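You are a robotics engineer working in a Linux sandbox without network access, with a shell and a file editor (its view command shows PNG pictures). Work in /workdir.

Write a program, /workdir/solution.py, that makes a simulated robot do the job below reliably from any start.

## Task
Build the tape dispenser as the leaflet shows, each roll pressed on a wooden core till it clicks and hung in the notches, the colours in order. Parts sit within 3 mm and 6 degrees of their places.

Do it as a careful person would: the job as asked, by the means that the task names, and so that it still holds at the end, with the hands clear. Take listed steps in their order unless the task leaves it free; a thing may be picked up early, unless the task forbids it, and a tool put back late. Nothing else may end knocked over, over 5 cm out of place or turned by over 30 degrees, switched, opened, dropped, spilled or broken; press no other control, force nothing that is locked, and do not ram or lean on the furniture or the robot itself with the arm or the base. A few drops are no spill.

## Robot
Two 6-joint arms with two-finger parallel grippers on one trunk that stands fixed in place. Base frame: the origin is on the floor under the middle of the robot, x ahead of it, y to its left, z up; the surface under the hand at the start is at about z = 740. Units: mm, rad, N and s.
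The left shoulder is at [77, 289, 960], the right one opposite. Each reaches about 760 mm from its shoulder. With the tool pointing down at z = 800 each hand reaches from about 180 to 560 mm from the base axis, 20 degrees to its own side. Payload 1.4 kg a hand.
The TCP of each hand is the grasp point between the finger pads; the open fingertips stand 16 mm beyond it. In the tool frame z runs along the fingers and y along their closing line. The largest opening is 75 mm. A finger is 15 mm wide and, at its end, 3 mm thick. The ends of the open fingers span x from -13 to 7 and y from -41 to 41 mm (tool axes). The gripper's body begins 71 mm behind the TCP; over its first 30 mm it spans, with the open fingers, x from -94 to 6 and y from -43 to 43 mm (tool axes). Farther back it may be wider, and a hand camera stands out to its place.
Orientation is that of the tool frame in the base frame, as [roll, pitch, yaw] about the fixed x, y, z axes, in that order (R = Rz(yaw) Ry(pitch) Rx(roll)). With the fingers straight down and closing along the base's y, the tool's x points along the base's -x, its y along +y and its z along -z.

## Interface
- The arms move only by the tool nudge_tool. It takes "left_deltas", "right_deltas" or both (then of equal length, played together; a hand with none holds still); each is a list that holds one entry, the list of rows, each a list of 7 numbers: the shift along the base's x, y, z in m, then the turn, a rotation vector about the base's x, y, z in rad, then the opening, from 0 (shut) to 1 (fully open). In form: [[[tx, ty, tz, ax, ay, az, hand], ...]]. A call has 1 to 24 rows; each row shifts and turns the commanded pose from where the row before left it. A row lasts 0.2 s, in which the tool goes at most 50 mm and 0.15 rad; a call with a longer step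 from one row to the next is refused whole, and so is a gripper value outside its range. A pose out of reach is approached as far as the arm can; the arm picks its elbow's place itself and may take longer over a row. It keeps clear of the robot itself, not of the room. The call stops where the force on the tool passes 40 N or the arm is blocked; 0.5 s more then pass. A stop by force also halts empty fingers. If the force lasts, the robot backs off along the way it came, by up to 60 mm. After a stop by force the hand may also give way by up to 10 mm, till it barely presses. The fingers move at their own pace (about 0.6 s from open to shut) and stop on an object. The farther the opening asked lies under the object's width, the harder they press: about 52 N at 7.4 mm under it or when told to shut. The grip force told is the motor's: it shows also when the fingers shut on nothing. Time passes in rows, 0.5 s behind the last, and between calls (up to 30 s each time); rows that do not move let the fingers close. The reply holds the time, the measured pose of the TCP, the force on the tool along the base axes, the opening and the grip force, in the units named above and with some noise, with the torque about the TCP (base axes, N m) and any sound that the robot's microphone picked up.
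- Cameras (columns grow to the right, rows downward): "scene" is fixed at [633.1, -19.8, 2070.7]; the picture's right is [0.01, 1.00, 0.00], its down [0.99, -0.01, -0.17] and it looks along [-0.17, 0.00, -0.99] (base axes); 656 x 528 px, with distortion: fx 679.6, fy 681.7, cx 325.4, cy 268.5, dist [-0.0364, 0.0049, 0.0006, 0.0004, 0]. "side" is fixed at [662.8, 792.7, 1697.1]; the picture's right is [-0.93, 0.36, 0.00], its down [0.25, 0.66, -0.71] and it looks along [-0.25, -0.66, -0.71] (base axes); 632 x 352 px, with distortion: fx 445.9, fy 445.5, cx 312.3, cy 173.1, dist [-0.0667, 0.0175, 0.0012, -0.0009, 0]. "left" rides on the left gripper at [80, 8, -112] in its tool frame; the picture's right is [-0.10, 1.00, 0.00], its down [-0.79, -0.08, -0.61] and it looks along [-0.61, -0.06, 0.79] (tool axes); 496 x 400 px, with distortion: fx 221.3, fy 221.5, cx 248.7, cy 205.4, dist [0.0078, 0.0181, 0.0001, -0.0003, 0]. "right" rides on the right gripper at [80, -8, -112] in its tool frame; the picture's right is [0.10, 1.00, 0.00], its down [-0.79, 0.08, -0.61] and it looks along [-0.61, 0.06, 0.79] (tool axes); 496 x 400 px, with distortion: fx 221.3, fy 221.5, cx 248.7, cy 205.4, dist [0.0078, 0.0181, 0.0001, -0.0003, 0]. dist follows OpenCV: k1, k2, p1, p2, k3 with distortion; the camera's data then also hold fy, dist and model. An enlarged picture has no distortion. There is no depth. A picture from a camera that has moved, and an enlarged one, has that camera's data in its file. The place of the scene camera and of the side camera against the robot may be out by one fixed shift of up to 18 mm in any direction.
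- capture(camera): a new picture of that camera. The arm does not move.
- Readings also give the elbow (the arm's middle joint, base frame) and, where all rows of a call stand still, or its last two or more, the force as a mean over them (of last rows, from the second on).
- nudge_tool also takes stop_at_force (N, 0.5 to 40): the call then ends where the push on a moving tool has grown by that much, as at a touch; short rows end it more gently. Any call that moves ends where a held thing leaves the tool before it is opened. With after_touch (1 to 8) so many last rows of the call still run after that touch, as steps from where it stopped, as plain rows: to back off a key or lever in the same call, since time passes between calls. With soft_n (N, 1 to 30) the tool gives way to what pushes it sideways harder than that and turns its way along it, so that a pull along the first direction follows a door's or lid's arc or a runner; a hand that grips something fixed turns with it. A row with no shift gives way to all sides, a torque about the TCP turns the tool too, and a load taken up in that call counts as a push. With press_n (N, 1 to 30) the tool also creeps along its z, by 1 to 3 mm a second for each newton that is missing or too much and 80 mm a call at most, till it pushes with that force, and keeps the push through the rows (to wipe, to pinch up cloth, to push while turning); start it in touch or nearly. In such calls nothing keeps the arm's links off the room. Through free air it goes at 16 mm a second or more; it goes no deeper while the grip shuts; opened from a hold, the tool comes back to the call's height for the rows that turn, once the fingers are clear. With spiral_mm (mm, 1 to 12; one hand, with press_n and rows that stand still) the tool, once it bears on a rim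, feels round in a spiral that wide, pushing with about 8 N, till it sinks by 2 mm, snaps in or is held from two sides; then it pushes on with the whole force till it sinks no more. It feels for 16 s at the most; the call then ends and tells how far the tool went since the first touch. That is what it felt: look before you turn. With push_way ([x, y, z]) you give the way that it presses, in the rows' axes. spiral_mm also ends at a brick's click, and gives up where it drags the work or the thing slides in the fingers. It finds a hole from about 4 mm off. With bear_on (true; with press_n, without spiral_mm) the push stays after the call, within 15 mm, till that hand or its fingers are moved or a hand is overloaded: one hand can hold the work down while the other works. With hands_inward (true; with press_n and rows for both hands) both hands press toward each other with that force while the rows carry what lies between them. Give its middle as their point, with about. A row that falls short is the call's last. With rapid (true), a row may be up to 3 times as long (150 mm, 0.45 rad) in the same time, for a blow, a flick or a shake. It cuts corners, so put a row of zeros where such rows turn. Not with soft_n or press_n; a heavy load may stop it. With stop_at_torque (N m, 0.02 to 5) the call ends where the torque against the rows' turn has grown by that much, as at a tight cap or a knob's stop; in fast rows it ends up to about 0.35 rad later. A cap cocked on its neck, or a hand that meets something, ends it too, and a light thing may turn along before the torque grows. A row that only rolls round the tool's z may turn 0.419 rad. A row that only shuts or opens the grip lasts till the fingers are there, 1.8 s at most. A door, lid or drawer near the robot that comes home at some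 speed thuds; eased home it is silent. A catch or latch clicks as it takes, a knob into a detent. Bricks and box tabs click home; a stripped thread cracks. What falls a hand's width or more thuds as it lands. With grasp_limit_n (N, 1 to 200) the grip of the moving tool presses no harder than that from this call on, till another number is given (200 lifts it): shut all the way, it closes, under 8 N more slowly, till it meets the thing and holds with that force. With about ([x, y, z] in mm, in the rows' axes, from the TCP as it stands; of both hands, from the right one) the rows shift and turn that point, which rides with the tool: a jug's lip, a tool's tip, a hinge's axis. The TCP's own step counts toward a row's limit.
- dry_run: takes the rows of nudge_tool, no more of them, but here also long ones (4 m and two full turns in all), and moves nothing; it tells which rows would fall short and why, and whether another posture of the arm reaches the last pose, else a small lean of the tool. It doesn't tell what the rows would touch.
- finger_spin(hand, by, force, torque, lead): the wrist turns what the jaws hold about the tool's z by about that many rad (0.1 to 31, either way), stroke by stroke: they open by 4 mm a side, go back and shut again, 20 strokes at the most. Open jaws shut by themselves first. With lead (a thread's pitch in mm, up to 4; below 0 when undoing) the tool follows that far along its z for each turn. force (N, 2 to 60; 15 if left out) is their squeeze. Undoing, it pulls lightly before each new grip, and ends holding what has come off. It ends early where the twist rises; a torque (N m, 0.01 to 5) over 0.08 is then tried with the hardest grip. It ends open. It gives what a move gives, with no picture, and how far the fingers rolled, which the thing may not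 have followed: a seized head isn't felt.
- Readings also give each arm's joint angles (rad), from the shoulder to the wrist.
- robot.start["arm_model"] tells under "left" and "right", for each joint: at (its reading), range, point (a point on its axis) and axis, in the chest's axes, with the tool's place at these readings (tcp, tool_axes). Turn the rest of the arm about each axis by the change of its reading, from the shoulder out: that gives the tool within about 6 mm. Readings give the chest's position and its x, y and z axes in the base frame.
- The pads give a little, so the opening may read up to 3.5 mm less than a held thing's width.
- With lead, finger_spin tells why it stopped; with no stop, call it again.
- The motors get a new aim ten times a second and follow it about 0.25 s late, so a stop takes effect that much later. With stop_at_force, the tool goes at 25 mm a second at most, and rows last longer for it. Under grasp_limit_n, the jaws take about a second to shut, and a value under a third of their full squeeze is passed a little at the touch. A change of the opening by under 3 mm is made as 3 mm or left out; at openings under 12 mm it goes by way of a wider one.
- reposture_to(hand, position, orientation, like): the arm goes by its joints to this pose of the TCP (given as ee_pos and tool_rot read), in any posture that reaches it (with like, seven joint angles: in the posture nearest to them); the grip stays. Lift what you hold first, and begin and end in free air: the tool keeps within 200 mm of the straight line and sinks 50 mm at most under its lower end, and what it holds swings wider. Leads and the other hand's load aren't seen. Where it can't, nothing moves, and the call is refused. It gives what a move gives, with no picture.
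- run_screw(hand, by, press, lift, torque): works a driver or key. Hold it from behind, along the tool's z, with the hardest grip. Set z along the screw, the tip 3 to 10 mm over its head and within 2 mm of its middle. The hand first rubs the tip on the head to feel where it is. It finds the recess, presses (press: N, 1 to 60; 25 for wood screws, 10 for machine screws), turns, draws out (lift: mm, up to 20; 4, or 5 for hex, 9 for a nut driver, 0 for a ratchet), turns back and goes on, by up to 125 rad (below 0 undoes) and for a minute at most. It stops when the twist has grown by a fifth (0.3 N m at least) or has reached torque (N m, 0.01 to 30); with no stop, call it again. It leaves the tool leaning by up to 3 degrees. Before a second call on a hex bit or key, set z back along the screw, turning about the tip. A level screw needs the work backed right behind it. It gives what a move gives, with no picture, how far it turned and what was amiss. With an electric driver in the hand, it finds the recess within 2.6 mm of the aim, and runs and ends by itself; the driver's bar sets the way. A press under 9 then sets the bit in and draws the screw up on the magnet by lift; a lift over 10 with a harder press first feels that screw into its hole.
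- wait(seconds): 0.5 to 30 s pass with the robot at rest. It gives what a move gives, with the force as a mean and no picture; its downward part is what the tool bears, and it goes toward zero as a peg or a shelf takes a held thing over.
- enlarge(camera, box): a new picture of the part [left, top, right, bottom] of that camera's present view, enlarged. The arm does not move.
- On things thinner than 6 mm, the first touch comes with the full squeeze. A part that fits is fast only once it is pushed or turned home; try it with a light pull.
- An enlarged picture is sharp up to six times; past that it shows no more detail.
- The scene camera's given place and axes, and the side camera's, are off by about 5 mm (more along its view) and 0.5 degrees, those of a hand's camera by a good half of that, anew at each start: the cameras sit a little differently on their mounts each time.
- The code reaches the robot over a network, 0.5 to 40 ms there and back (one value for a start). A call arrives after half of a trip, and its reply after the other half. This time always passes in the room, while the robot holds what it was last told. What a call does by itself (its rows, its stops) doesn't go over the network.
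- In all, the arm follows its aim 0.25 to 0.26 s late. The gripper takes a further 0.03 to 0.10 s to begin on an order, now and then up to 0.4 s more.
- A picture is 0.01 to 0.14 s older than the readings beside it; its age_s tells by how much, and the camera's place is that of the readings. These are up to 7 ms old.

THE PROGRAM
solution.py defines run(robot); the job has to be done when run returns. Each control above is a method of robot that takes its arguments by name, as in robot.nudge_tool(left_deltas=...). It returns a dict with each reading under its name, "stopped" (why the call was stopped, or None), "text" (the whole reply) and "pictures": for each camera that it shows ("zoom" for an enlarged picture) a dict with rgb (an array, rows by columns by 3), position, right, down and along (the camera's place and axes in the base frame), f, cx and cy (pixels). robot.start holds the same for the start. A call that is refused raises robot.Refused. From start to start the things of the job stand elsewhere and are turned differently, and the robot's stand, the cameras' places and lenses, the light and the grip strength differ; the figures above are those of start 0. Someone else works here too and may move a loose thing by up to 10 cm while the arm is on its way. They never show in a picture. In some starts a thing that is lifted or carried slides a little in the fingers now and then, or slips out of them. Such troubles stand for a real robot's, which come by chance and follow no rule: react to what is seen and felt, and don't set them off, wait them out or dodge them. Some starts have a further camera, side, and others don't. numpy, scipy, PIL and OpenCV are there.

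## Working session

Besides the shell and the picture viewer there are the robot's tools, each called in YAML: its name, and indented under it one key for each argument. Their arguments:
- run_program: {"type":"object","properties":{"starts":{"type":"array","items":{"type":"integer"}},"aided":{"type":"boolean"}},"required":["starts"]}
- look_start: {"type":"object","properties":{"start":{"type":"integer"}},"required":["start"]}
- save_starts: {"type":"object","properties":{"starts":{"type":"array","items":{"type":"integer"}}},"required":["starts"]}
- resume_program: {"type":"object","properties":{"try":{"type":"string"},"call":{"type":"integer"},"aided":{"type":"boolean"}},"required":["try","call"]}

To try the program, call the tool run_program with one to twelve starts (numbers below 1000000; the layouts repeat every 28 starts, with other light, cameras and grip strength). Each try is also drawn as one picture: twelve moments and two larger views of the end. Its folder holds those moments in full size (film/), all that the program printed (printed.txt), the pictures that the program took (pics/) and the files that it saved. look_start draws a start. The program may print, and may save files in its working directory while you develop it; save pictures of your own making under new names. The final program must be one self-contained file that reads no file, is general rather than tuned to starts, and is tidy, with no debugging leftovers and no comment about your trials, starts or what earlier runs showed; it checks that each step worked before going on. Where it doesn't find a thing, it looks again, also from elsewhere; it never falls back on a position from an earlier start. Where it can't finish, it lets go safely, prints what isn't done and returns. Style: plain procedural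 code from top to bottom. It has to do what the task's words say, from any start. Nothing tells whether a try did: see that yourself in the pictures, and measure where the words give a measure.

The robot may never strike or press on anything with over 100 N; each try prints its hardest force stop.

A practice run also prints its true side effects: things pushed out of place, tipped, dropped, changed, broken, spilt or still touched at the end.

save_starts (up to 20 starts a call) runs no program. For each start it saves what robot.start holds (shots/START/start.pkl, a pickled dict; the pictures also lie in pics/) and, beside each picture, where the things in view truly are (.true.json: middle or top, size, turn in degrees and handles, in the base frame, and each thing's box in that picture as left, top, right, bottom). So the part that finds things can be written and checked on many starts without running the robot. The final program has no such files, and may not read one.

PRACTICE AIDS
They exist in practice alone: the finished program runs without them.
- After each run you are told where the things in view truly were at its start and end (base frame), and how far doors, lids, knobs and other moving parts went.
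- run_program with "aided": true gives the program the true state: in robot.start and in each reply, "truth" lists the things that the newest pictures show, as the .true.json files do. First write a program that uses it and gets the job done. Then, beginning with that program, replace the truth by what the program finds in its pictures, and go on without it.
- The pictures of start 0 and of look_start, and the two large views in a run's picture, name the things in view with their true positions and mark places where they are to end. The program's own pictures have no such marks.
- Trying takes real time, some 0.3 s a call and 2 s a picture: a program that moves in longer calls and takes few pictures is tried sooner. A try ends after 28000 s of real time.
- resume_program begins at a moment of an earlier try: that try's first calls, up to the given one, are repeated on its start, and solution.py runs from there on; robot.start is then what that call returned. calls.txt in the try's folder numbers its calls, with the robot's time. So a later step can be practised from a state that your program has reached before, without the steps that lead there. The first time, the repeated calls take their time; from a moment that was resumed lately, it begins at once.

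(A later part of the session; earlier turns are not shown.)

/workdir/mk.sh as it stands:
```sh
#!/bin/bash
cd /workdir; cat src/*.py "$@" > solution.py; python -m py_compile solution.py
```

run_program:
  starts: [1012,1013,1014,1015,1016,1017,1018,1019,1020,1021,1022,1023]

```text
start 1012: the program ran to its end; ended at 1122 s after 602 calls; force stops 0; side effects: none; picture: runs/043_start1012/film.png
truly, at the start (base frame, mm): dispenser base middle [451.0, -63.0, 748.0], turned 146.0 degrees; notched cheek middle [694.0, 107.0, 772.0], turned -135.0 degrees; notched cheek middle [669.0, 82.0, 772.0], turned -135.0 degrees; notched cheek middle [643.0, 57.0, 772.0], turned -135.0 degrees; notched cheek middle [618.0, 31.0, 772.0], turned -135.0 degrees; notched cheek middle [593.0, 6.0, 772.0], turned -135.0 degrees; combed rail middle [555.0, 124.0, 757.0], turned -135.0 degrees; wooden core middle [450.0, -438.0, 754.0], turned 75.0 degrees; wooden core middle [404.0, -393.0, 754.0], turned -53.0 degrees; wooden core middle [249.0, -81.0, 754.0], turned 171.0 degrees; wooden core middle [297.0, -190.0, 756.0], turned -140.0 degrees; red tape roll middle [281.0, -339.0, 747.0], turned -127.0 degrees; yellow tape roll middle [325.0, -113.0, 747.0], turned -134.0 degrees; green tape roll middle [233.0, -267.0, 747.0], turned -135.0 degrees; blue tape roll middle [207.0, -141.0, 747.0], turned -105.0 degrees; leaflet middle [623.0, -213.0, 873.0], turned -135.0 degrees
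truly, at the end (base frame, mm): dispenser base middle [459.0, -61.0, 748.0], turned -135.0 degrees; notched cheek middle [501.0, -21.0, 774.0], turned -135.0 degrees; notched cheek middle [480.0, -41.0, 774.0], turned -136.0 degrees; notched cheek middle [459.0, -61.0, 774.0], turned -135.0 degrees; notched cheek middle [439.0, -81.0, 775.0], turned -135.0 degrees; notched cheek middle [418.0, -102.0, 775.0], turned -136.0 degrees; combed rail middle [436.0, -38.0, 786.0], turned -135.0 degrees; wooden core middle [437.0, -100.0, 786.0], turned -44.0 degrees; wooden core middle [458.0, -79.0, 786.0], turned 134.0 degrees; wooden core middle [498.0, -40.0, 786.0], turned -46.0 degrees; wooden core middle [478.0, -59.0, 786.0], turned 135.0 degrees; red tape roll middle [498.0, -40.0, 786.0], turned 134.0 degrees; yellow tape roll middle [478.0, -59.0, 786.0], turned 135.0 degrees; green tape roll middle [458.0, -79.0, 786.0], turned 134.0 degrees; blue tape roll middle [437.0, -100.0, 786.0], turned 137.0 degrees; green paper block middle [163.0, -451.0, 755.0], turned -136.0 degrees
mishap: the core is not where it was
the dispenser is built

start 1013: the program ran to its end; ended at 1067 s after 608 calls; force stops 0; side effects: none; picture: runs/043_start1013/film.png
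truly, at the start (base frame, mm): dispenser base middle [497.0, -88.0, 748.0], turned -146.0 degrees; notched cheek middle [694.0, 108.0, 772.0], turned -135.0 degrees; notched cheek middle [669.0, 82.0, 772.0], turned -135.0 degrees; notched cheek middle [643.0, 57.0, 772.0], turned -135.0 degrees; notched cheek middle [618.0, 31.0, 772.0], turned -135.0 degrees; notched cheek middle [593.0, 6.0, 772.0], turned -135.0 degrees; combed rail middle [555.0, 124.0, 757.0], turned -135.0 degrees; wooden core middle [424.0, -214.0, 761.0], turned -135.0 degrees; wooden core middle [355.0, -307.0, 755.0], turned 157.0 degrees; wooden core middle [454.0, 65.0, 754.0], turned 180.0 degrees; wooden core middle [347.0, -95.0, 754.0], turned -152.0 degrees; red tape roll middle [458.0, -433.0, 747.0], turned -61.0 degrees; yellow tape roll middle [404.0, -15.0, 747.0], turned -170.0 degrees; green tape roll middle [209.0, -203.0, 747.0], turned -120.0 degrees; blue tape roll middle [296.0, -20.0, 747.0], turned -4.0 degrees; pink paper block middle [232.0, -404.0, 755.0], turned -136.0 degrees
truly, at the end (base frame, mm): dispenser base middle [496.0, -87.0, 748.0], turned -146.0 degrees; notched cheek middle [544.0, -55.0, 775.0], turned -146.0 degrees; notched cheek middle [520.0, -71.0, 774.0], turned -146.0 degrees; notched cheek middle [496.0, -87.0, 774.0], turned -146.0 degrees; notched cheek middle [472.0, -103.0, 774.0], turned -146.0 degrees; notched cheek middle [448.0, -119.0, 774.0], turned -147.0 degrees; combed rail middle [478.0, -60.0, 786.0], turned -146.0 degrees; wooden core middle [539.0, -72.0, 786.0], turned -55.0 degrees; wooden core middle [491.0, -105.0, 786.0], turned -57.0 degrees; wooden core middle [467.0, -121.0, 786.0], turned -56.0 degrees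; wooden core middle [515.0, -89.0, 786.0], turned 124.0 degrees; red tape roll middle [539.0, -72.0, 786.0], turned -56.0 degrees; yellow tape roll middle [515.0, -89.0, 786.0], turned -56.0 degrees; green tape roll middle [491.0, -105.0, 786.0], turned 123.0 degrees; blue tape roll middle [467.0, -121.0, 786.0], turned 124.0 degrees; green paper block middle [163.0, -451.0, 755.0], turned -136.0 degrees
mishap: the red roll is not where it was
the dispenser is built

start 1014: the program ran to its end; ended at 1028 s after 627 calls; force stops 0; side effects: none; picture: runs/043_start1014/film.png
truly, at the start (base frame, mm): dispenser base middle [505.0, -60.0, 748.0], turned -90.0 degrees; notched cheek middle [515.0, 217.0, 772.0], turned -90.0 degrees; notched cheek middle [515.0, 181.0, 772.0], turned -90.0 degrees; notched cheek middle [515.0, 145.0, 772.0], turned -90.0 degrees; notched cheek middle [515.0, 109.0, 772.0], turned -90.0 degrees; notched cheek middle [515.0, 73.0, 772.0], turned -90.0 degrees; combed rail middle [405.0, 130.0, 757.0], turned -90.0 degrees; wooden core middle [462.0, -167.0, 756.0], turned -24.0 degrees; wooden core middle [356.0, -1.0, 754.0], turned -81.0 degrees; wooden core middle [331.0, 91.0, 754.0], turned -62.0 degrees; wooden core middle [518.0, -371.0, 754.0], turned 131.0 degrees; red tape roll middle [408.0, -83.0, 747.0], turned 84.0 degrees; yellow tape roll middle [373.0, -194.0, 747.0], turned -19.0 degrees; green tape roll middle [676.0, -376.0, 747.0], turned -156.0 degrees; blue tape roll middle [358.0, -273.0, 747.0], turned -125.0 degrees; front cover middle [397.0, -554.0, 755.0], turned -89.0 degrees
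truly, at the end (base frame, mm): dispenser base middle [504.0, -60.0, 748.0], turned -90.0 degrees; notched cheek middle [504.0, -2.0, 775.0], turned -90.0 degrees; notched cheek middle [504.0, -31.0, 774.0], turned -90.0 degrees; notched cheek middle [504.0, -60.0, 774.0], turned -90.0 degrees; notched cheek middle [504.0, -89.0, 775.0], turned -90.0 degrees; notched cheek middle [503.0, -118.0, 775.0], turned -90.0 degrees; combed rail middle [471.0, -60.0, 786.0], turned -90.0 degrees; wooden core middle [515.0, -103.0, 786.0], turned -1.0 degrees; wooden core middle [515.0, -17.0, 786.0], turned 180.0 degrees; wooden core middle [516.0, -75.0, 786.0], turned 179.0 degrees; wooden core middle [516.0, -46.0, 786.0], turned -180.0 degrees; red tape roll middle [515.0, -17.0, 786.0], turned 0.0 degrees; yellow tape roll middle [516.0, -46.0, 786.0], turned 0.0 degrees; green tape roll middle [516.0, -75.0, 786.0], turned 179.0 degrees; blue tape roll middle [515.0, -103.0, 786.0], turned -1.0 degrees; front cover middle [397.0, -554.0, 755.0], turned -89.0 degrees
mishap: the blue roll does not sit in the base
mishap: no hand can take the blue roll
mishap: no hand can take the blue roll
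mishap: no hand can take the blue roll
mishap: no hand can take the blue roll
mishap: no hand can take the blue roll
not done: hanging the blue roll

start 1015: the program ran to its end; ended at 1452 s after 860 calls; force stops 0; side effects: none; picture: runs/043_start1015/film.png
truly, at the start (base frame, mm): dispenser base middle [436.0, 92.0, 748.0], turned -36.0 degrees; notched cheek middle [694.0, 178.0, 772.0], turned -135.0 degrees; notched cheek middle [669.0, 153.0, 772.0], turned -135.0 degrees; notched cheek middle [643.0, 128.0, 772.0], turned -135.0 degrees; notched cheek middle [618.0, 102.0, 772.0], turned -135.0 degrees; notched cheek middle [593.0, 77.0, 772.0], turned -135.0 degrees; combed rail middle [555.0, 195.0, 757.0], turned -135.0 degrees; wooden core middle [549.0, -5.0, 754.0], turned -32.0 degrees; wooden core middle [414.0, -322.0, 754.0], turned -95.0 degrees; wooden core middle [402.0, -61.0, 754.0], turned -8.0 degrees; wooden core middle [329.0, 51.0, 754.0], turned -102.0 degrees; red tape roll middle [302.0, -235.0, 747.0], turned -119.0 degrees; yellow tape roll middle [287.0, -16.0, 747.0], turned -125.0 degrees; green tape roll middle [374.0, -394.0, 747.0], turned 148.0 degrees; blue tape roll middle [234.0, -84.0, 747.0], turned -121.0 degrees; pink paper block middle [232.0, -333.0, 755.0], turned -136.0 degrees
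truly, at the end (base frame, mm): dispenser base middle [437.0, 91.0, 748.0], turned -37.0 degrees; notched cheek middle [391.0, 125.0, 774.0], turned -36.0 degrees; notched cheek middle [414.0, 108.0, 774.0], turned -37.0 degrees; notched cheek middle [437.0, 91.0, 774.0], turned -37.0 degrees; notched cheek middle [460.0, 74.0, 774.0], turned -37.0 degrees; notched cheek middle [483.0, 56.0, 774.0], turned -37.0 degrees; combed rail middle [417.0, 64.0, 786.0], turned -37.0 degrees; wooden core middle [456.0, 91.0, 786.0], turned -126.0 degrees; wooden core middle [479.0, 74.0, 786.0], turned -127.0 degrees; wooden core middle [410.0, 126.0, 786.0], turned 54.0 degrees; wooden core middle [433.0, 108.0, 786.0], turned -127.0 degrees; red tape roll middle [410.0, 126.0, 786.0], turned 54.0 degrees; yellow tape roll middle [433.0, 108.0, 786.0], turned 53.0 degrees; green tape roll middle [456.0, 91.0, 786.0], turned -126.0 degrees; blue tape roll middle [479.0, 74.0, 786.0], turned 53.0 degrees; green paper block middle [163.0, -380.0, 755.0], turned -136.0 degrees
mishap: the cheek does not go into the base
the dispenser is built

start 1016: the program ran to its end; ended at 1012 s after 575 calls; force stops 0; side effects: none; picture: runs/043_start1016/film.png
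truly, at the start (base frame, mm): dispenser base middle [483.0, -88.0, 748.0], turned -135.0 degrees; notched cheek middle [694.0, 107.0, 772.0], turned -135.0 degrees; notched cheek middle [669.0, 82.0, 772.0], turned -135.0 degrees; notched cheek middle [643.0, 57.0, 772.0], turned -135.0 degrees; notched cheek middle [618.0, 31.0, 772.0], turned -135.0 degrees; notched cheek middle [593.0, 6.0, 772.0], turned -135.0 degrees; combed rail middle [555.0, 124.0, 757.0], turned -135.0 degrees; wooden core middle [340.0, -24.0, 754.0], turned -115.0 degrees; wooden core middle [386.0, 49.0, 754.0], turned -137.0 degrees; wooden core middle [286.0, -200.0, 756.0], turned 146.0 degrees; wooden core middle [467.0, 26.0, 754.0], turned 35.0 degrees; red tape roll middle [321.0, -359.0, 747.0], turned -178.0 degrees; yellow tape roll middle [438.0, 97.0, 747.0], turned 161.0 degrees; green tape roll middle [206.0, -249.0, 747.0], turned -131.0 degrees; blue tape roll middle [281.0, -66.0, 747.0], turned -112.0 degrees; leaflet middle [628.0, -194.0, 873.0], turned -132.0 degrees
truly, at the end (base frame, mm): dispenser base middle [483.0, -88.0, 748.0], turned -135.0 degrees; notched cheek middle [524.0, -47.0, 774.0], turned -135.0 degrees; notched cheek middle [504.0, -68.0, 774.0], turned -135.0 degrees; notched cheek middle [483.0, -88.0, 774.0], turned -135.0 degrees; notched cheek middle [462.0, -108.0, 774.0], turned -135.0 degrees; notched cheek middle [442.0, -129.0, 774.0], turned -136.0 degrees; combed rail middle [460.0, -65.0, 786.0], turned -135.0 degrees; wooden core middle [523.0, -66.0, 786.0], turned 135.0 degrees; wooden core middle [501.0, -87.0, 786.0], turned -46.0 degrees; wooden core middle [461.0, -127.0, 786.0], turned 135.0 degrees; wooden core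 middle [480.0, -107.0, 786.0], turned 135.0 degrees; red tape roll middle [523.0, -66.0, 786.0], turned -45.0 degrees; yellow tape roll middle [501.0, -87.0, 786.0], turned 134.0 degrees; green tape roll middle [480.0, -107.0, 786.0], turned 135.0 degrees; blue tape roll middle [461.0, -127.0, 786.0], turned 135.0 degrees; green paper block middle [163.0, -451.0, 755.0], turned -136.0 degrees
mishap: the red roll is not where it was
the dispenser is built

start 1017: the program ran to its end; ended at 1187 s after 653 calls; force stops 0; side effects: none; picture: runs/043_start1017/film.png
truly, at the start (base frame, mm): dispenser base middle [544.0, 66.0, 748.0], turned 123.0 degrees; notched cheek middle [730.0, 214.0, 772.0], turned -135.0 degrees; notched cheek middle [704.0, 188.0, 772.0], turned -135.0 degrees; notched cheek middle [679.0, 163.0, 772.0], turned -135.0 degrees; notched cheek middle [653.0, 137.0, 772.0], turned -135.0 degrees; notched cheek middle [628.0, 112.0, 772.0], turned -135.0 degrees; combed rail middle [590.0, 230.0, 757.0], turned -135.0 degrees; wooden core middle [459.0, -108.0, 761.0], turned -135.0 degrees; wooden core middle [399.0, -328.0, 754.0], turned 26.0 degrees; wooden core middle [326.0, -150.0, 754.0], turned 149.0 degrees; wooden core middle [348.0, -265.0, 754.0], turned 117.0 degrees; red tape roll middle [502.0, -44.0, 747.0], turned -46.0 degrees; yellow tape roll middle [381.0, 33.0, 747.0], turned 130.0 degrees; green tape roll middle [354.0, 114.0, 747.0], turned -18.0 degrees; blue tape roll middle [259.0, -15.0, 747.0], turned -130.0 degrees; pink paper block middle [268.0, -298.0, 755.0], turned -136.0 degrees
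truly, at the end (base frame, mm): dispenser base middle [496.0, 47.0, 748.0], turned -165.0 degrees; notched cheek middle [552.0, 62.0, 775.0], turned -165.0 degrees; notched cheek middle [524.0, 54.0, 774.0], turned -165.0 degrees; notched cheek middle [496.0, 47.0, 774.0], turned -165.0 degrees; notched cheek middle [468.0, 40.0, 774.0], turned -165.0 degrees; notched cheek middle [440.0, 32.0, 774.0], turned -165.0 degrees; combed rail middle [487.0, 79.0, 786.0], turned -165.0 degrees; wooden core middle [541.0, 46.0, 786.0], turned 105.0 degrees; wooden core middle [457.0, 24.0, 786.0], turned -75.0 degrees; wooden core middle [513.0, 39.0, 786.0], turned -75.0 degrees; wooden core middle [486.0, 31.0, 786.0], turned -75.0 degrees; red tape roll middle [541.0, 46.0, 786.0], turned 105.0 degrees; yellow tape roll middle [513.0, 39.0, 786.0], turned -75.0 degrees; green tape roll middle [486.0, 31.0, 786.0], turned 105.0 degrees; blue tape roll middle [457.0, 24.0, 786.0], turned -75.0 degrees; leaflet middle [178.0, -587.0, 873.0], turned -135.0 degrees
mishap: the green roll is not where it was
the dispenser is built

start 1018: the program ran to its end; ended at 950 s after 566 calls; force stops 0; side effects: none; picture: runs/043_start1018/film.png
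truly, at the start (base frame, mm): dispenser base middle [519.0, 19.0, 748.0], turned -95.0 degrees; notched cheek middle [515.0, 317.0, 772.0], turned -90.0 degrees; notched cheek middle [515.0, 281.0, 772.0], turned -90.0 degrees; notched cheek middle [515.0, 245.0, 772.0], turned -90.0 degrees; notched cheek middle [515.0, 209.0, 772.0], turned -90.0 degrees; notched cheek middle [515.0, 173.0, 772.0], turned -90.0 degrees; combed rail middle [405.0, 230.0, 757.0], turned -90.0 degrees; wooden core middle [550.0, -298.0, 754.0], turned 170.0 degrees; wooden core middle [411.0, 19.0, 754.0], turned 108.0 degrees; wooden core middle [559.0, -220.0, 754.0], turned 147.0 degrees; wooden core middle [398.0, 78.0, 754.0], turned 77.0 degrees; red tape roll middle [364.0, -83.0, 747.0], turned -88.0 degrees; yellow tape roll middle [335.0, 14.0, 747.0], turned -82.0 degrees; green tape roll middle [650.0, -234.0, 747.0], turned -29.0 degrees; blue tape roll middle [420.0, -211.0, 747.0], turned -56.0 degrees; front cover middle [397.0, -454.0, 755.0], turned -89.0 degrees
truly, at the end (base frame, mm): dispenser base middle [519.0, 19.0, 748.0], turned -95.0 degrees; notched cheek middle [525.0, 77.0, 775.0], turned -95.0 degrees; notched cheek middle [522.0, 48.0, 774.0], turned -95.0 degrees; notched cheek middle [520.0, 19.0, 774.0], turned -95.0 degrees; notched cheek middle [517.0, -10.0, 774.0], turned -95.0 degrees; notched cheek middle [514.0, -38.0, 774.0], turned -95.0 degrees; combed rail middle [487.0, 22.0, 786.0], turned -95.0 degrees; wooden core middle [533.0, 32.0, 786.0], turned 175.0 degrees; wooden core middle [535.0, 61.0, 786.0], turned -5.0 degrees; wooden core middle [528.0, -25.0, 786.0], turned -5.0 degrees; wooden core middle [531.0, 4.0, 786.0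], turned -5.0 degrees; red tape roll middle [535.0, 61.0, 786.0], turned 175.0 degrees; yellow tape roll middle [533.0, 32.0, 786.0], turned -5.0 degrees; green tape roll middle [531.0, 4.0, 786.0], turned 175.0 degrees; blue tape roll middle [528.0, -25.0, 786.0], turned 175.0 degrees; orange paper block middle [385.0, -535.0, 755.0], turned -91.0 degrees
the dispenser is built

start 1019: the program ran to its end; ended at 1075 s after 619 calls; force stops 0; side effects: none; picture: runs/043_start1019/film.png
truly, at the start (base frame, mm): dispenser base middle [480.0, 83.0, 748.0], turned -126.0 degrees; notched cheek middle [730.0, 214.0, 772.0], turned -135.0 degrees; notched cheek middle [704.0, 188.0, 772.0], turned -135.0 degrees; notched cheek middle [679.0, 163.0, 772.0], turned -135.0 degrees; notched cheek middle [653.0, 137.0, 772.0], turned -135.0 degrees; notched cheek middle [628.0, 112.0, 772.0], turned -135.0 degrees; combed rail middle [590.0, 230.0, 757.0], turned -135.0 degrees; wooden core middle [332.0, -84.0, 756.0], turned 55.0 degrees; wooden core middle [533.0, -41.0, 754.0], turned 38.0 degrees; wooden core middle [543.0, 279.0, 754.0], turned 102.0 degrees; wooden core middle [470.0, -311.0, 754.0], turned 165.0 degrees; red tape roll middle [343.0, -222.0, 747.0], turned -160.0 degrees; yellow tape roll middle [384.0, 139.0, 747.0], turned -152.0 degrees; green tape roll middle [235.0, -139.0, 747.0], turned -160.0 degrees; blue tape roll middle [300.0, 3.0, 747.0], turned -157.0 degrees; pink paper block middle [268.0, -298.0, 755.0], turned -136.0 degrees
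truly, at the end (base frame, mm): dispenser base middle [478.0, 84.0, 748.0], turned -126.0 degrees; notched cheek middle [512.0, 131.0, 774.0], turned -126.0 degrees; notched cheek middle [495.0, 107.0, 774.0], turned -126.0 degrees; notched cheek middle [478.0, 84.0, 774.0], turned -126.0 degrees; notched cheek middle [461.0, 61.0, 774.0], turned -126.0 degrees; notched cheek middle [444.0, 38.0, 774.0], turned -126.0 degrees; combed rail middle [452.0, 104.0, 786.0], turned -126.0 degrees; wooden core middle [496.0, 88.0, 786.0], turned -37.0 degrees; wooden core middle [479.0, 65.0, 786.0], turned -36.0 degrees; wooden core middle [513.0, 112.0, 786.0], turned -36.0 degrees; wooden core middle [461.0, 42.0, 786.0], turned 144.0 degrees; red tape roll middle [513.0, 112.0, 786.0], turned 144.0 degrees; yellow tape roll middle [496.0, 88.0, 786.0], turned 143.0 degrees; green tape roll middle [479.0, 65.0, 786.0], turned -36.0 degrees; blue tape roll middle [461.0, 42.0, 786.0], turned -36.0 degrees; leaflet middle [177.0, -587.0, 873.0], turned -135.0 degrees
mishap: the yellow roll cannot be handed over
mishap: the yellow roll cannot be handed over
the dispenser is built

start 1020: the program ran to its end; ended at 1185 s after 681 calls; force stops 0; side effects: none; picture: runs/043_start1020/film.png
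truly, at the start (base frame, mm): dispenser base middle [525.0, -12.0, 748.0], turned 43.0 degrees; notched cheek middle [565.0, 267.0, 772.0], turned -90.0 degrees; notched cheek middle [565.0, 231.0, 772.0], turned -90.0 degrees; notched cheek middle [565.0, 195.0, 772.0], turned -90.0 degrees; notched cheek middle [565.0, 159.0, 772.0], turned -90.0 degrees; notched cheek middle [565.0, 123.0, 772.0], turned -90.0 degrees; combed rail middle [455.0, 180.0, 757.0], turned -90.0 degrees; wooden core middle [393.0, -204.0, 754.0], turned 115.0 degrees; wooden core middle [706.0, -286.0, 754.0], turned -172.0 degrees; wooden core middle [529.0, -152.0, 761.0], turned -90.0 degrees; wooden core middle [380.0, -35.0, 754.0], turned 22.0 degrees; red tape roll middle [772.0, -339.0, 747.0], turned -87.0 degrees; yellow tape roll middle [385.0, 57.0, 747.0], turned 108.0 degrees; green tape roll middle [554.0, -335.0, 747.0], turned -96.0 degrees; blue tape roll middle [465.0, -145.0, 747.0], turned -89.0 degrees; front cover middle [447.0, -504.0, 755.0], turned -89.0 degrees
truly, at the end (base frame, mm): dispenser base middle [502.0, -1.0, 748.0], turned -90.0 degrees; notched cheek middle [501.0, 57.0, 774.0], turned -89.0 degrees; notched cheek middle [502.0, 28.0, 774.0], turned -89.0 degrees; notched cheek middle [502.0, -1.0, 774.0], turned -90.0 degrees; notched cheek middle [502.0, -30.0, 775.0], turned -90.0 degrees; notched cheek middle [503.0, -59.0, 774.0], turned -90.0 degrees; combed rail middle [469.0, -1.0, 786.0], turned -89.0 degrees; wooden core middle [514.0, -15.0, 786.0], turned 1.0 degrees; wooden core middle [514.0, -45.0, 786.0], turned 180.0 degrees; wooden core middle [514.0, 43.0, 786.0], turned 1.0 degrees; wooden core middle [513.0, 14.0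, 786.0], turned 180.0 degrees; red tape roll middle [514.0, 43.0, 786.0], turned 1.0 degrees; yellow tape roll middle [513.0, 14.0, 786.0], turned 0.0 degrees; green tape roll middle [514.0, -15.0, 786.0], turned -180.0 degrees; blue tape roll middle [514.0, -45.0, 786.0], turned 180.0 degrees; front cover middle [447.0, -504.0, 755.0], turned -89.0 degrees
the dispenser is built

start 1021: the program ran to its end; ended at 994 s after 578 calls; force stops 0; side effects: none; picture: runs/043_start1021/film.png
truly, at the start (base frame, mm): dispenser base middle [499.0, 57.0, 748.0], turned -77.0 degrees; notched cheek middle [515.0, 317.0, 772.0], turned -90.0 degrees; notched cheek middle [515.0, 281.0, 772.0], turned -90.0 degrees; notched cheek middle [515.0, 245.0, 772.0], turned -90.0 degrees; notched cheek middle [515.0, 209.0, 772.0], turned -90.0 degrees; notched cheek middle [515.0, 173.0, 772.0], turned -90.0 degrees; combed rail middle [405.0, 230.0, 757.0], turned -90.0 degrees; wooden core middle [551.0, -102.0, 761.0], turned -90.0 degrees; wooden core middle [735.0, -285.0, 754.0], turned 131.0 degrees; wooden core middle [658.0, -279.0, 754.0], turned 52.0 degrees; wooden core middle [357.0, -88.0, 754.0], turned 54.0 degrees; red tape roll middle [529.0, -259.0, 747.0], turned 136.0 degrees; yellow tape roll middle [350.0, 158.0, 747.0], turned -168.0 degrees; green tape roll middle [424.0, -241.0, 747.0], turned -100.0 degrees; blue tape roll middle [371.0, 39.0, 747.0], turned -23.0 degrees; front cover middle [397.0, -454.0, 755.0], turned -89.0 degrees
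truly, at the end (base frame, mm): dispenser base middle [498.0, 57.0, 748.0], turned -77.0 degrees; notched cheek middle [485.0, 113.0, 774.0], turned -77.0 degrees; notched cheek middle [492.0, 85.0, 774.0], turned -77.0 degrees; notched cheek middle [498.0, 57.0, 774.0], turned -77.0 degrees; notched cheek middle [505.0, 28.0, 774.0], turned -77.0 degrees; notched cheek middle [511.0, 1.0, 774.0], turned -77.0 degrees; combed rail middle [466.0, 49.0, 786.0], turned -77.0 degrees; wooden core middle [500.0, 101.0, 786.0], turned 13.0 degrees; wooden core middle [520.0, 17.0, 786.0], turned 13.0 degrees; wooden core middle [514.0, 45.0, 786.0], turned 13.0 degrees; wooden core middle [507.0, 73.0, 786.0], turned -166.0 degrees; red tape roll middle [500.0, 101.0, 786.0], turned -167.0 degrees; yellow tape roll middle [507.0, 73.0, 786.0], turned -166.0 degrees; green tape roll middle [514.0, 45.0, 786.0], turned -167.0 degrees; blue tape roll middle [520.0, 17.0, 786.0], turned -167.0 degrees; orange paper block middle [385.0, -535.0, 755.0], turned -91.0 degrees
mishap: the core is not where it was
the dispenser is built

start 1022: the program ran to its end; ended at 1094 s after 632 calls; force stops 0; side effects: none; picture: runs/043_start1022/film.png
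truly, at the start (base frame, mm): dispenser base middle [469.0, -54.0, 748.0], turned -7.0 degrees; notched cheek middle [694.0, 107.0, 772.0], turned -135.0 degrees; notched cheek middle [669.0, 82.0, 772.0], turned -135.0 degrees; notched cheek middle [643.0, 57.0, 772.0], turned -135.0 degrees; notched cheek middle [618.0, 31.0, 772.0], turned -135.0 degrees; notched cheek middle [593.0, 6.0, 772.0], turned -135.0 degrees; combed rail middle [555.0, 124.0, 757.0], turned -135.0 degrees; wooden core middle [272.0, -75.0, 754.0], turned 31.0 degrees; wooden core middle [318.0, -16.0, 754.0], turned 30.0 degrees; wooden core middle [435.0, -374.0, 754.0], turned 12.0 degrees; wooden core middle [355.0, -303.0, 756.0], turned 153.0 degrees; red tape roll middle [282.0, -342.0, 747.0], turned 128.0 degrees; yellow tape roll middle [407.0, 86.0, 747.0], turned -33.0 degrees; green tape roll middle [201.0, -206.0, 747.0], turned -118.0 degrees; blue tape roll middle [265.0, -159.0, 747.0], turned -128.0 degrees; leaflet middle [623.0, -203.0, 873.0], turned -134.0 degrees
truly, at the end (base frame, mm): dispenser base middle [460.0, -59.0, 748.0], turned -135.0 degrees; notched cheek middle [501.0, -19.0, 774.0], turned -135.0 degrees; notched cheek middle [481.0, -39.0, 774.0], turned -136.0 degrees; notched cheek middle [460.0, -59.0, 775.0], turned -136.0 degrees; notched cheek middle [439.0, -80.0, 774.0], turned -135.0 degrees; notched cheek middle [419.0, -100.0, 774.0], turned -136.0 degrees; combed rail middle [437.0, -36.0, 786.0], turned -136.0 degrees; wooden core middle [499.0, -38.0, 786.0], turned 135.0 degrees; wooden core middle [479.0, -58.0, 786.0], turned -45.0 degrees; wooden core middle [437.0, -98.0, 786.0], turned -45.0 degrees; wooden core middle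 [459.0, -79.0, 786.0], turned -45.0 degrees; red tape roll middle [499.0, -38.0, 786.0], turned -45.0 degrees; yellow tape roll middle [479.0, -58.0, 786.0], turned -46.0 degrees; green tape roll middle [459.0, -79.0, 786.0], turned 135.0 degrees; blue tape roll middle [437.0, -98.0, 786.0], turned 135.0 degrees; leaflet middle [142.0, -693.0, 873.0], turned -135.0 degrees
mishap: the base is not in the right hand
the dispenser is built

start 1023: the program ran to its end; ended at 1007 s after 580 calls; force stops 0; side effects: none; picture: runs/043_start1023/film.png
truly, at the start (base frame, mm): dispenser base middle [422.0, 71.0, 748.0], turned 173.0 degrees; notched cheek middle [694.0, 178.0, 772.0], turned -135.0 degrees; notched cheek middle [669.0, 153.0, 772.0], turned -135.0 degrees; notched cheek middle [643.0, 127.0, 772.0], turned -135.0 degrees; notched cheek middle [618.0, 102.0, 772.0], turned -135.0 degrees; notched cheek middle [593.0, 76.0, 772.0], turned -135.0 degrees; combed rail middle [555.0, 194.0, 757.0], turned -135.0 degrees; wooden core middle [526.0, -23.0, 754.0], turned -158.0 degrees; wooden core middle [368.0, -243.0, 756.0], turned -164.0 degrees; wooden core middle [287.0, -130.0, 756.0], turned -47.0 degrees; wooden core middle [470.0, -85.0, 754.0], turned -131.0 degrees; red tape roll middle [247.0, -203.0, 747.0], turned -5.0 degrees; yellow tape roll middle [289.0, 10.0, 747.0], turned -149.0 degrees; green tape roll middle [402.0, -342.0, 747.0], turned 36.0 degrees; blue tape roll middle [210.0, -91.0, 747.0], turned -121.0 degrees; pink paper block middle [232.0, -333.0, 755.0], turned -136.0 degrees
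truly, at the end (base frame, mm): dispenser base middle [423.0, 71.0, 748.0], turned 173.0 degrees; notched cheek middle [480.0, 63.0, 774.0], turned 173.0 degrees; notched cheek middle [451.0, 68.0, 774.0], turned 173.0 degrees; notched cheek middle [423.0, 72.0, 775.0], turned 173.0 degrees; notched cheek middle [394.0, 75.0, 774.0], turned 173.0 degrees; notched cheek middle [365.0, 78.0, 775.0], turned 173.0 degrees; combed rail middle [427.0, 104.0, 786.0], turned 173.0 degrees; wooden core middle [407.0, 62.0, 786.0], turned -98.0 degrees; wooden core middle [436.0, 58.0, 786.0], turned -98.0 degrees; wooden core middle [378.0, 64.0, 786.0], turned -94.0 degrees; wooden core middle [464.0, 54.0, 786.0], turned 82.0 degrees; red tape roll middle [464.0, 54.0, 786.0], turned 82.0 degrees; yellow tape roll middle [436.0, 58.0, 786.0], turned -98.0 degrees; green tape roll middle [407.0, 62.0, 786.0], turned -98.0 degrees; blue tape roll middle [378.0, 64.0, 786.0], turned -95.0 degrees; leaflet middle [142.0, -623.0, 873.0], turned -135.0 degrees
the dispenser is built
```

View /workdir/runs/043_start1014/film.png

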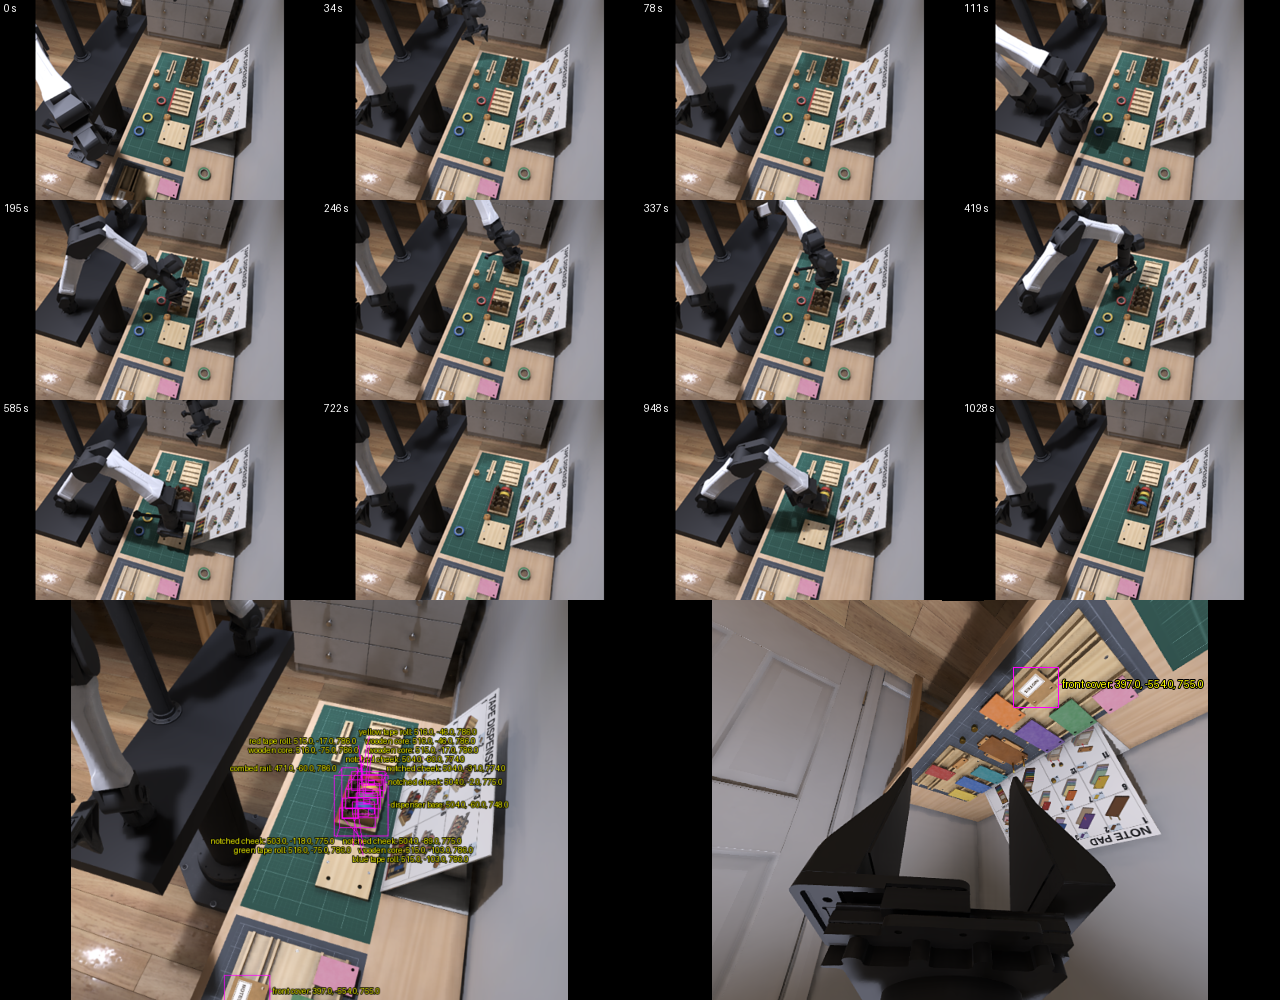

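```bash
cd /workdir; ls runs/043_start1014 runs/043_start1014/pics | tail -30; tail -30 runs/043_start1014/calls.txt; cat dev/hook.py; cat tmp/part.py tmp/show.py tmp/stat.py
```

```text
662_zoom.json
662_zoom.png
663_zoom.json
663_zoom.png
664_zoom.json
664_zoom.png
665_zoom.json
665_zoom.png
666_zoom.json
666_zoom.png
667_zoom.json
667_zoom.png
668_zoom.json
668_zoom.png
669_zoom.json
669_zoom.png
670_zoom.json
670_zoom.png
671_zoom.json
671_zoom.png
672_zoom.json
672_zoom.png
673_zoom.json
673_zoom.png
674_zoom.json
674_zoom.png
675_zoom.json
675_zoom.png
676_zoom.json
676_zoom.png
598 1016.9 s enlarge
599 1016.9 s enlarge
600 1016.9 s enlarge
601 1017.0 s enlarge
602 1017.0 s enlarge
603 1017.0 s enlarge
604 1019.9 s enlarge
605 1019.9 s enlarge
606 1019.9 s enlarge
607 1019.9 s enlarge
608 1020.0 s enlarge
609 1020.0 s enlarge
610 1022.9 s enlarge
611 1022.9 s enlarge
612 1022.9 s enlarge
613 1022.9 s enlarge
614 1022.9 s enlarge
615 1023.0 s enlarge
616 1025.7 s enlarge
617 1025.7 s enlarge
618 1025.7 s enlarge
619 1025.7 s enlarge
620 1025.8 s enlarge
621 1025.8 s enlarge
622 1028.3 s enlarge
623 1028.3 s enlarge
624 1028.3 s enlarge
625 1028.3 s enlarge
626 1028.4 s enlarge
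627 1028.4 s enlarge


# ---- development hooks (never in the final program)
import pickle, time, traceback, copy, functools
np.set_printoptions(precision=2,suppress=True,linewidth=200)
LOG=[]; NP=[0]; NC=[0]; RT=[0.0]; T0=time.time()
_out=open('debug.txt','w'); _print=print
def note(*a): _print(*a,file=_out,flush=True)
def print(*a): note('PRINT',*a); _print('[%d]'%NC[0],*a)
def _small(p): 
    q=copy.copy(p); q.rgb=cv2.imencode('.jpg',np.clip(p.rgb[...,::-1],0,255).astype('u1'),[1,95,cv2.IMWRITE_JPEG_SAMPLING_FACTOR,cv2.IMWRITE_JPEG_SAMPLING_FACTOR_444])[1]
    for k in list(vars(q)):
        if k not in('rgb','f','centre','size','told','pose','support','n'): delattr(q,k)
    return q
def _shape_name(s):
    for k,v in globals().items():
        if v is s: return k
    for k in('ROLLS','SPOOLS'):
        for c,v in globals()[k].items():
            if v is s: return '%s[%r]'%(k,c)
def _x(x): return '[%.1f %.1f %.1f | %.1f %.1f %.1f]'%(*x[:3],*np.degrees(x[3:]))
TRUTH=[None]; BENCH=[None]
def _mid(t): return apply(t.pose,t.shape.middle)
def _tl(tr): return tr['things'] if isinstance(tr,dict) else tr
def _true(t,tr=None):
    tr=tr or TRUTH[0]
    if not tr or BENCH[0] is None: return None
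    key=t.name.replace(' roll',' tape')
    c=[(np.linalg.norm(apply(inverse(BENCH[0]),q['centre'])-_mid(t)),k,q) for k,q in enumerate(_tl(tr)) if key in q['name']]
    return min(c)[2] if c else None
def _err(t,axes=None):
    q=_true(t)
    if not q: return ''
    e=_mid(t)-apply(inverse(BENCH[0]),np.array(q['centre'])+(0,0,.5*(t.name=='cheek')))
    return 'ERR %s tilt %s/%.1f'%(e if axes is None else e@axes,q.get('tilt'),np.degrees(np.arccos(min(abs(t.pose[2,2]),1))))
def _register():
    tr=job.robot.start.get('truth')
    if not tr: return
    r=[q for q in _tl(tr) if q['name']=='notched cheek']; yaw=np.radians(r[0]['yaw'])
    BENCH[0]=flat(0,0,yaw,740); BENCH[0][:2,3]=inverse(job.trunk.pose)[:2,3]+inverse(job.trunk.pose)[:2,:2]@(300,100)-rz(yaw)[:2,:2]@(300,100)
    for k in range(3):
        e=[np.array(q['centre'])-apply(BENCH[0],_mid(t)) for t in job.cheeks+job.rolls+job.cores+[job.base,job.rail] for q in [_true(t,tr)] if q]
        m=np.median(e,axis=0); e=np.array(e); ok=np.linalg.norm((e-m)[:,:2],axis=1)<2
        BENCH[0][:2,3]+=(e[ok].mean(0) if ok.any() else m)[:2]
    note('registered',np.abs(e[:,:2]).max(0))
class _Robot:
    def __init__(s,r): s.r=r; s.start=r.start; s.Refused=r.Refused
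    def __getattr__(s,k):
        def f(**a):
            NC[0]+=1; r=getattr(s.r,k)(**a); RT[0]=r.get('time_s',RT[0])
            if 'left_contact_force' in r: s.last=r
            if k in('capture','enlarge'): TRUTH[0]=r.get('truth')
            return r
        return f
_photograph=photograph
def photograph(camera,box=None):
    p=_photograph(camera,box); NP[0]+=1; p.n=NC[0]
    if camera not in('left','right'): LOG.append(dict(kind='scene',pic=_small(p),cam=camera))
    return p
_sight=sight
def sight(arm,*a,**k):
    before=tool_now(arm); p=_sight(arm,*a,**k); d=gap(tool_now(arm),before)
    note('    sight %d %s n=%d jump'%(p.n,arm.name,p.support),_x(d),'tcp',tool_now(arm)[:3,3].round(1),'w %.1f'%arm.width)
    LOG.append(dict(kind='sight',pic=_small(p),cam=arm.name,eye=arm.eye.copy(),width=arm.width,held=arm.held and arm.held.name,in_hand=arm.in_hand,
       things=[(t.name,_shape_name(t.shape),t.pose.copy()) for t in job.things],fits=[],truth=TRUTH[0],bench=BENCH[0]))
    p.entry=LOG[-1]
    return p
_fit=fit
def fit(thing,pictures,doubt,frame=None,blockers=None):
    f=_fit(thing,pictures,doubt,frame,blockers)
    if len(pictures)==1 and hasattr(pictures[0],'entry'):
        note('      fit %s %.2f/%d'%(thing.name,f.score,f.seen),_x(f.x),'+-',f.doubt[:3].round(1),_err(new_thing(thing.name,thing.shape,f.pose),pictures[0].tool[:3,:3] if holder_of(thing) else None))
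        pictures[0].entry['fits'].append(dict(name=thing.name,shape=_shape_name(thing.shape),first=thing.pose.copy(),pose=f.pose,camera=pictures[0].pose.copy(),doubt=doubt,frame=frame,score=f.score))
    return f
_send=send
def send(arm,aims):
    c=NC[0]
    try: st=_send(arm,aims)
    except Trouble:
        note('      send %d TROUBLE'%NC[0],'w %.1f'%arm.width,[l for l in arm.heard.split('\n') if 'stopped' in l or 'heard' in l],'tcp',tool_now(arm)[:3,3].round()); raise
    r=job.robot.last; aim=joints_for(arm.side,aims[-1])
    txt=[l for l in arm.heard.split('\n') if l.strip() and not l.startswith(('time_s','left_','right_','chest ','stops so far','left joints allow','right joints allow'))]
    F=np.array(r[arm.name+'_contact_force'])
    if aim is not None:
        lag=(aim-arm.motors)*1e3
        if VERBOSE or txt or st: note('      send %d %s lag'%(NC[0],arm.name[0]),lag.round().astype(int),'F',F.round().astype(int),'w %.1f'%arm.width,' | '.join(txt)[:150])
    LOG.append(dict(kind='send',n=NC[0],arm=arm.name,aim=aim,motors=arm.motors.copy(),F=F,M=r[arm.name+'_wrist_torque'],stopped=st,text=arm.heard if txt or st else '',lag=arm.lag.copy()))
    return st
VERBOSE=False
def _traced(name,depth,after=None):
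    g=globals()[name]
    def f(*a,**k):
        note('  '*depth+'%s %s  (call %d, t %.0f, real %.0f)'%(name,' '.join(str(getattr(x,'name',x)) for x in a if hasattr(x,'name') or isinstance(x,(str,float,int))),NC[0],RT[0],time.time()-T0))
        r=g(*a,**k)
        if after: note('  '*depth+' ->',after(r,*a))
        return r
    globals()[name]=f
for _n in('fit_part','press_roll','hang_roll','stand_core','search','place_base','put_down','look_again','drag','inspect','leave','search_near','find_fallen'):
    if _n in globals(): _traced(_n,0)
_traced('find_everything',0,lambda r,s:_register())
_ch=check_hold
def check_hold(arm,p,*a):
    r=_ch(arm,p,*a); note('      hold',_x(gap(arm.in_hand@arm.grip.tool,np.eye(4))),_err(arm.held,p.tool[:3,:3]),'SUSPECT'*int(r)); return r
_traced('pick',1,lambda r,th,arm,grip,spin:'tilt %d w %.1f in-hand %s'%(np.degrees(np.arccos(-tool_now(arm)[2,2])),arm.width,_x(gap(arm.in_hand@grip.tool,np.eye(4)))))
_traced('hand_over',1,lambda r,g,goals:'w %.1f in-hand %s'%(partner(g).width,_x(gap(partner(g).in_hand@partner(g).grip.tool,np.eye(4)))))
_traced('line_up',1,lambda r,arm,goal,*a:_x(offset(arm,goal)))
_traced('bear_down',1,lambda r,arm,goal,*a:_x(offset(arm,goal))+' F %s'%np.round(job.robot.last[arm.name+'_contact_force']))
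_traced('let_go',1); _traced('confirm',1)
_glide=glide
def glide(arm,goal,step=10.0):
    t=tool_now(arm); r=_glide(arm,goal,step); x=gap(tool_now(arm),goal); LOG.append(dict(kind='glide',miss=x,way=gap(goal,t),q=arm.motors.copy()))
    if np.linalg.norm(x[:3])>4: note('      glide %.0f q3 %.2f miss'%(np.linalg.norm(gap(goal,t)[:3]),arm.motors[2]),_x(x))
    return r
_leave=leave
def leave():
    _leave()
    if FINAL_LOOK:
        tiles=look_from_above(); LOG.append(dict(kind='final',things=[(t.name,_shape_name(t.shape),t.pose.copy()) for t in job.things]))
        note('final',' '.join('%s %.2f/%d'%(t.name[:5],f.score,f.seen) for t in others() if t.shape.grips for f in [_fit(t,tiles,play_of(t))]))
FINAL_LOOK=True
def dump(): pickle.dump(LOG,open('log.pkl','wb'))
_run=run
def run(robot):
    try: _run(_Robot(robot))
    except Exception: print(traceback.format_exc()[-(60 if 'given up' in traceback.format_exc() else 700):]); note(traceback.format_exc())
    note('END call %d t %.0f real %.0f cpu %.0f'%(NC[0],RT[0],time.time()-T0,time.process_time())); dump()
import re,sys
def part(r,s,a,b,w=150,skip=None):
    L=open(f'/workdir/runs/{r}_start{s}/debug.txt').read().split('\n'); n=0
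    for l in L:
        m=re.search(r'(?:call|sight|send) (\d+)',l)
        if m: n=int(m[1])
        if a<=n<=b and not(skip and re.search(skip,l)): print(l[:w])
if __name__=='__main__': part(sys.argv[1],sys.argv[2],int(sys.argv[3]),int(sys.argv[4]),skip=sys.argv[5] if len(sys.argv)>5 else None)
exec(open('/workdir/tmp/lib.py').read())
a=sys.argv[1:]; o=dict(x.split('=') for x in a if '=' in x); a=[x for x in a if '=' not in x]
show(a[0],a[1],[int(x) for x in a[2:]],int(o.get('cols',3)),int(o.get('w',520)),crop=o.get('crop'),k=int(o.get('k',2)))
import re,glob,sys,collections,numpy as np
for r in sys.argv[1:]:
  for f in sorted(glob.glob(f'/workdir/runs/{r}_*/debug.txt')):
    L=open(f).read().split('\n'); step=''; o=[]; n=0; cur=None
    for i,l in enumerate(L):
        m=re.match(r'(fit_part|stand_core|hang_roll|press_roll) (\w+)',l)
        if m:
            if n>1: o.append(f'{step}x{n}')
            step=m[2] if m[1]=='fit_part' else m[1][:5]; n=0
        if l.startswith('  pick') and step=='stand' and 'roll' in l:
            if n>1: o.append(f'{step}x{n}')
            step='press'; n=0
        if l.startswith('  line_up'): n+=1
        if l.startswith('inspect'): o.append('I')
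        if 'SUSPECT' in l: o.append('s')
        if 'blocked' in l: o.append('B')
        if 'thud' in l: o.append('THUD')
        if 'left the tool' in l: o.append('DROP')
        if l.startswith('  hand_over') and step!='hang_': o.append('H'+step)
    if n>1: o.append(f'{step}x{n}')
    print(f.split('/')[-2],' '.join(o))
```

```bash
cd /workdir; cp solution.py tmp/solution_043.py; ./mk.sh dev/hook.py
```

```text
(no output)
```

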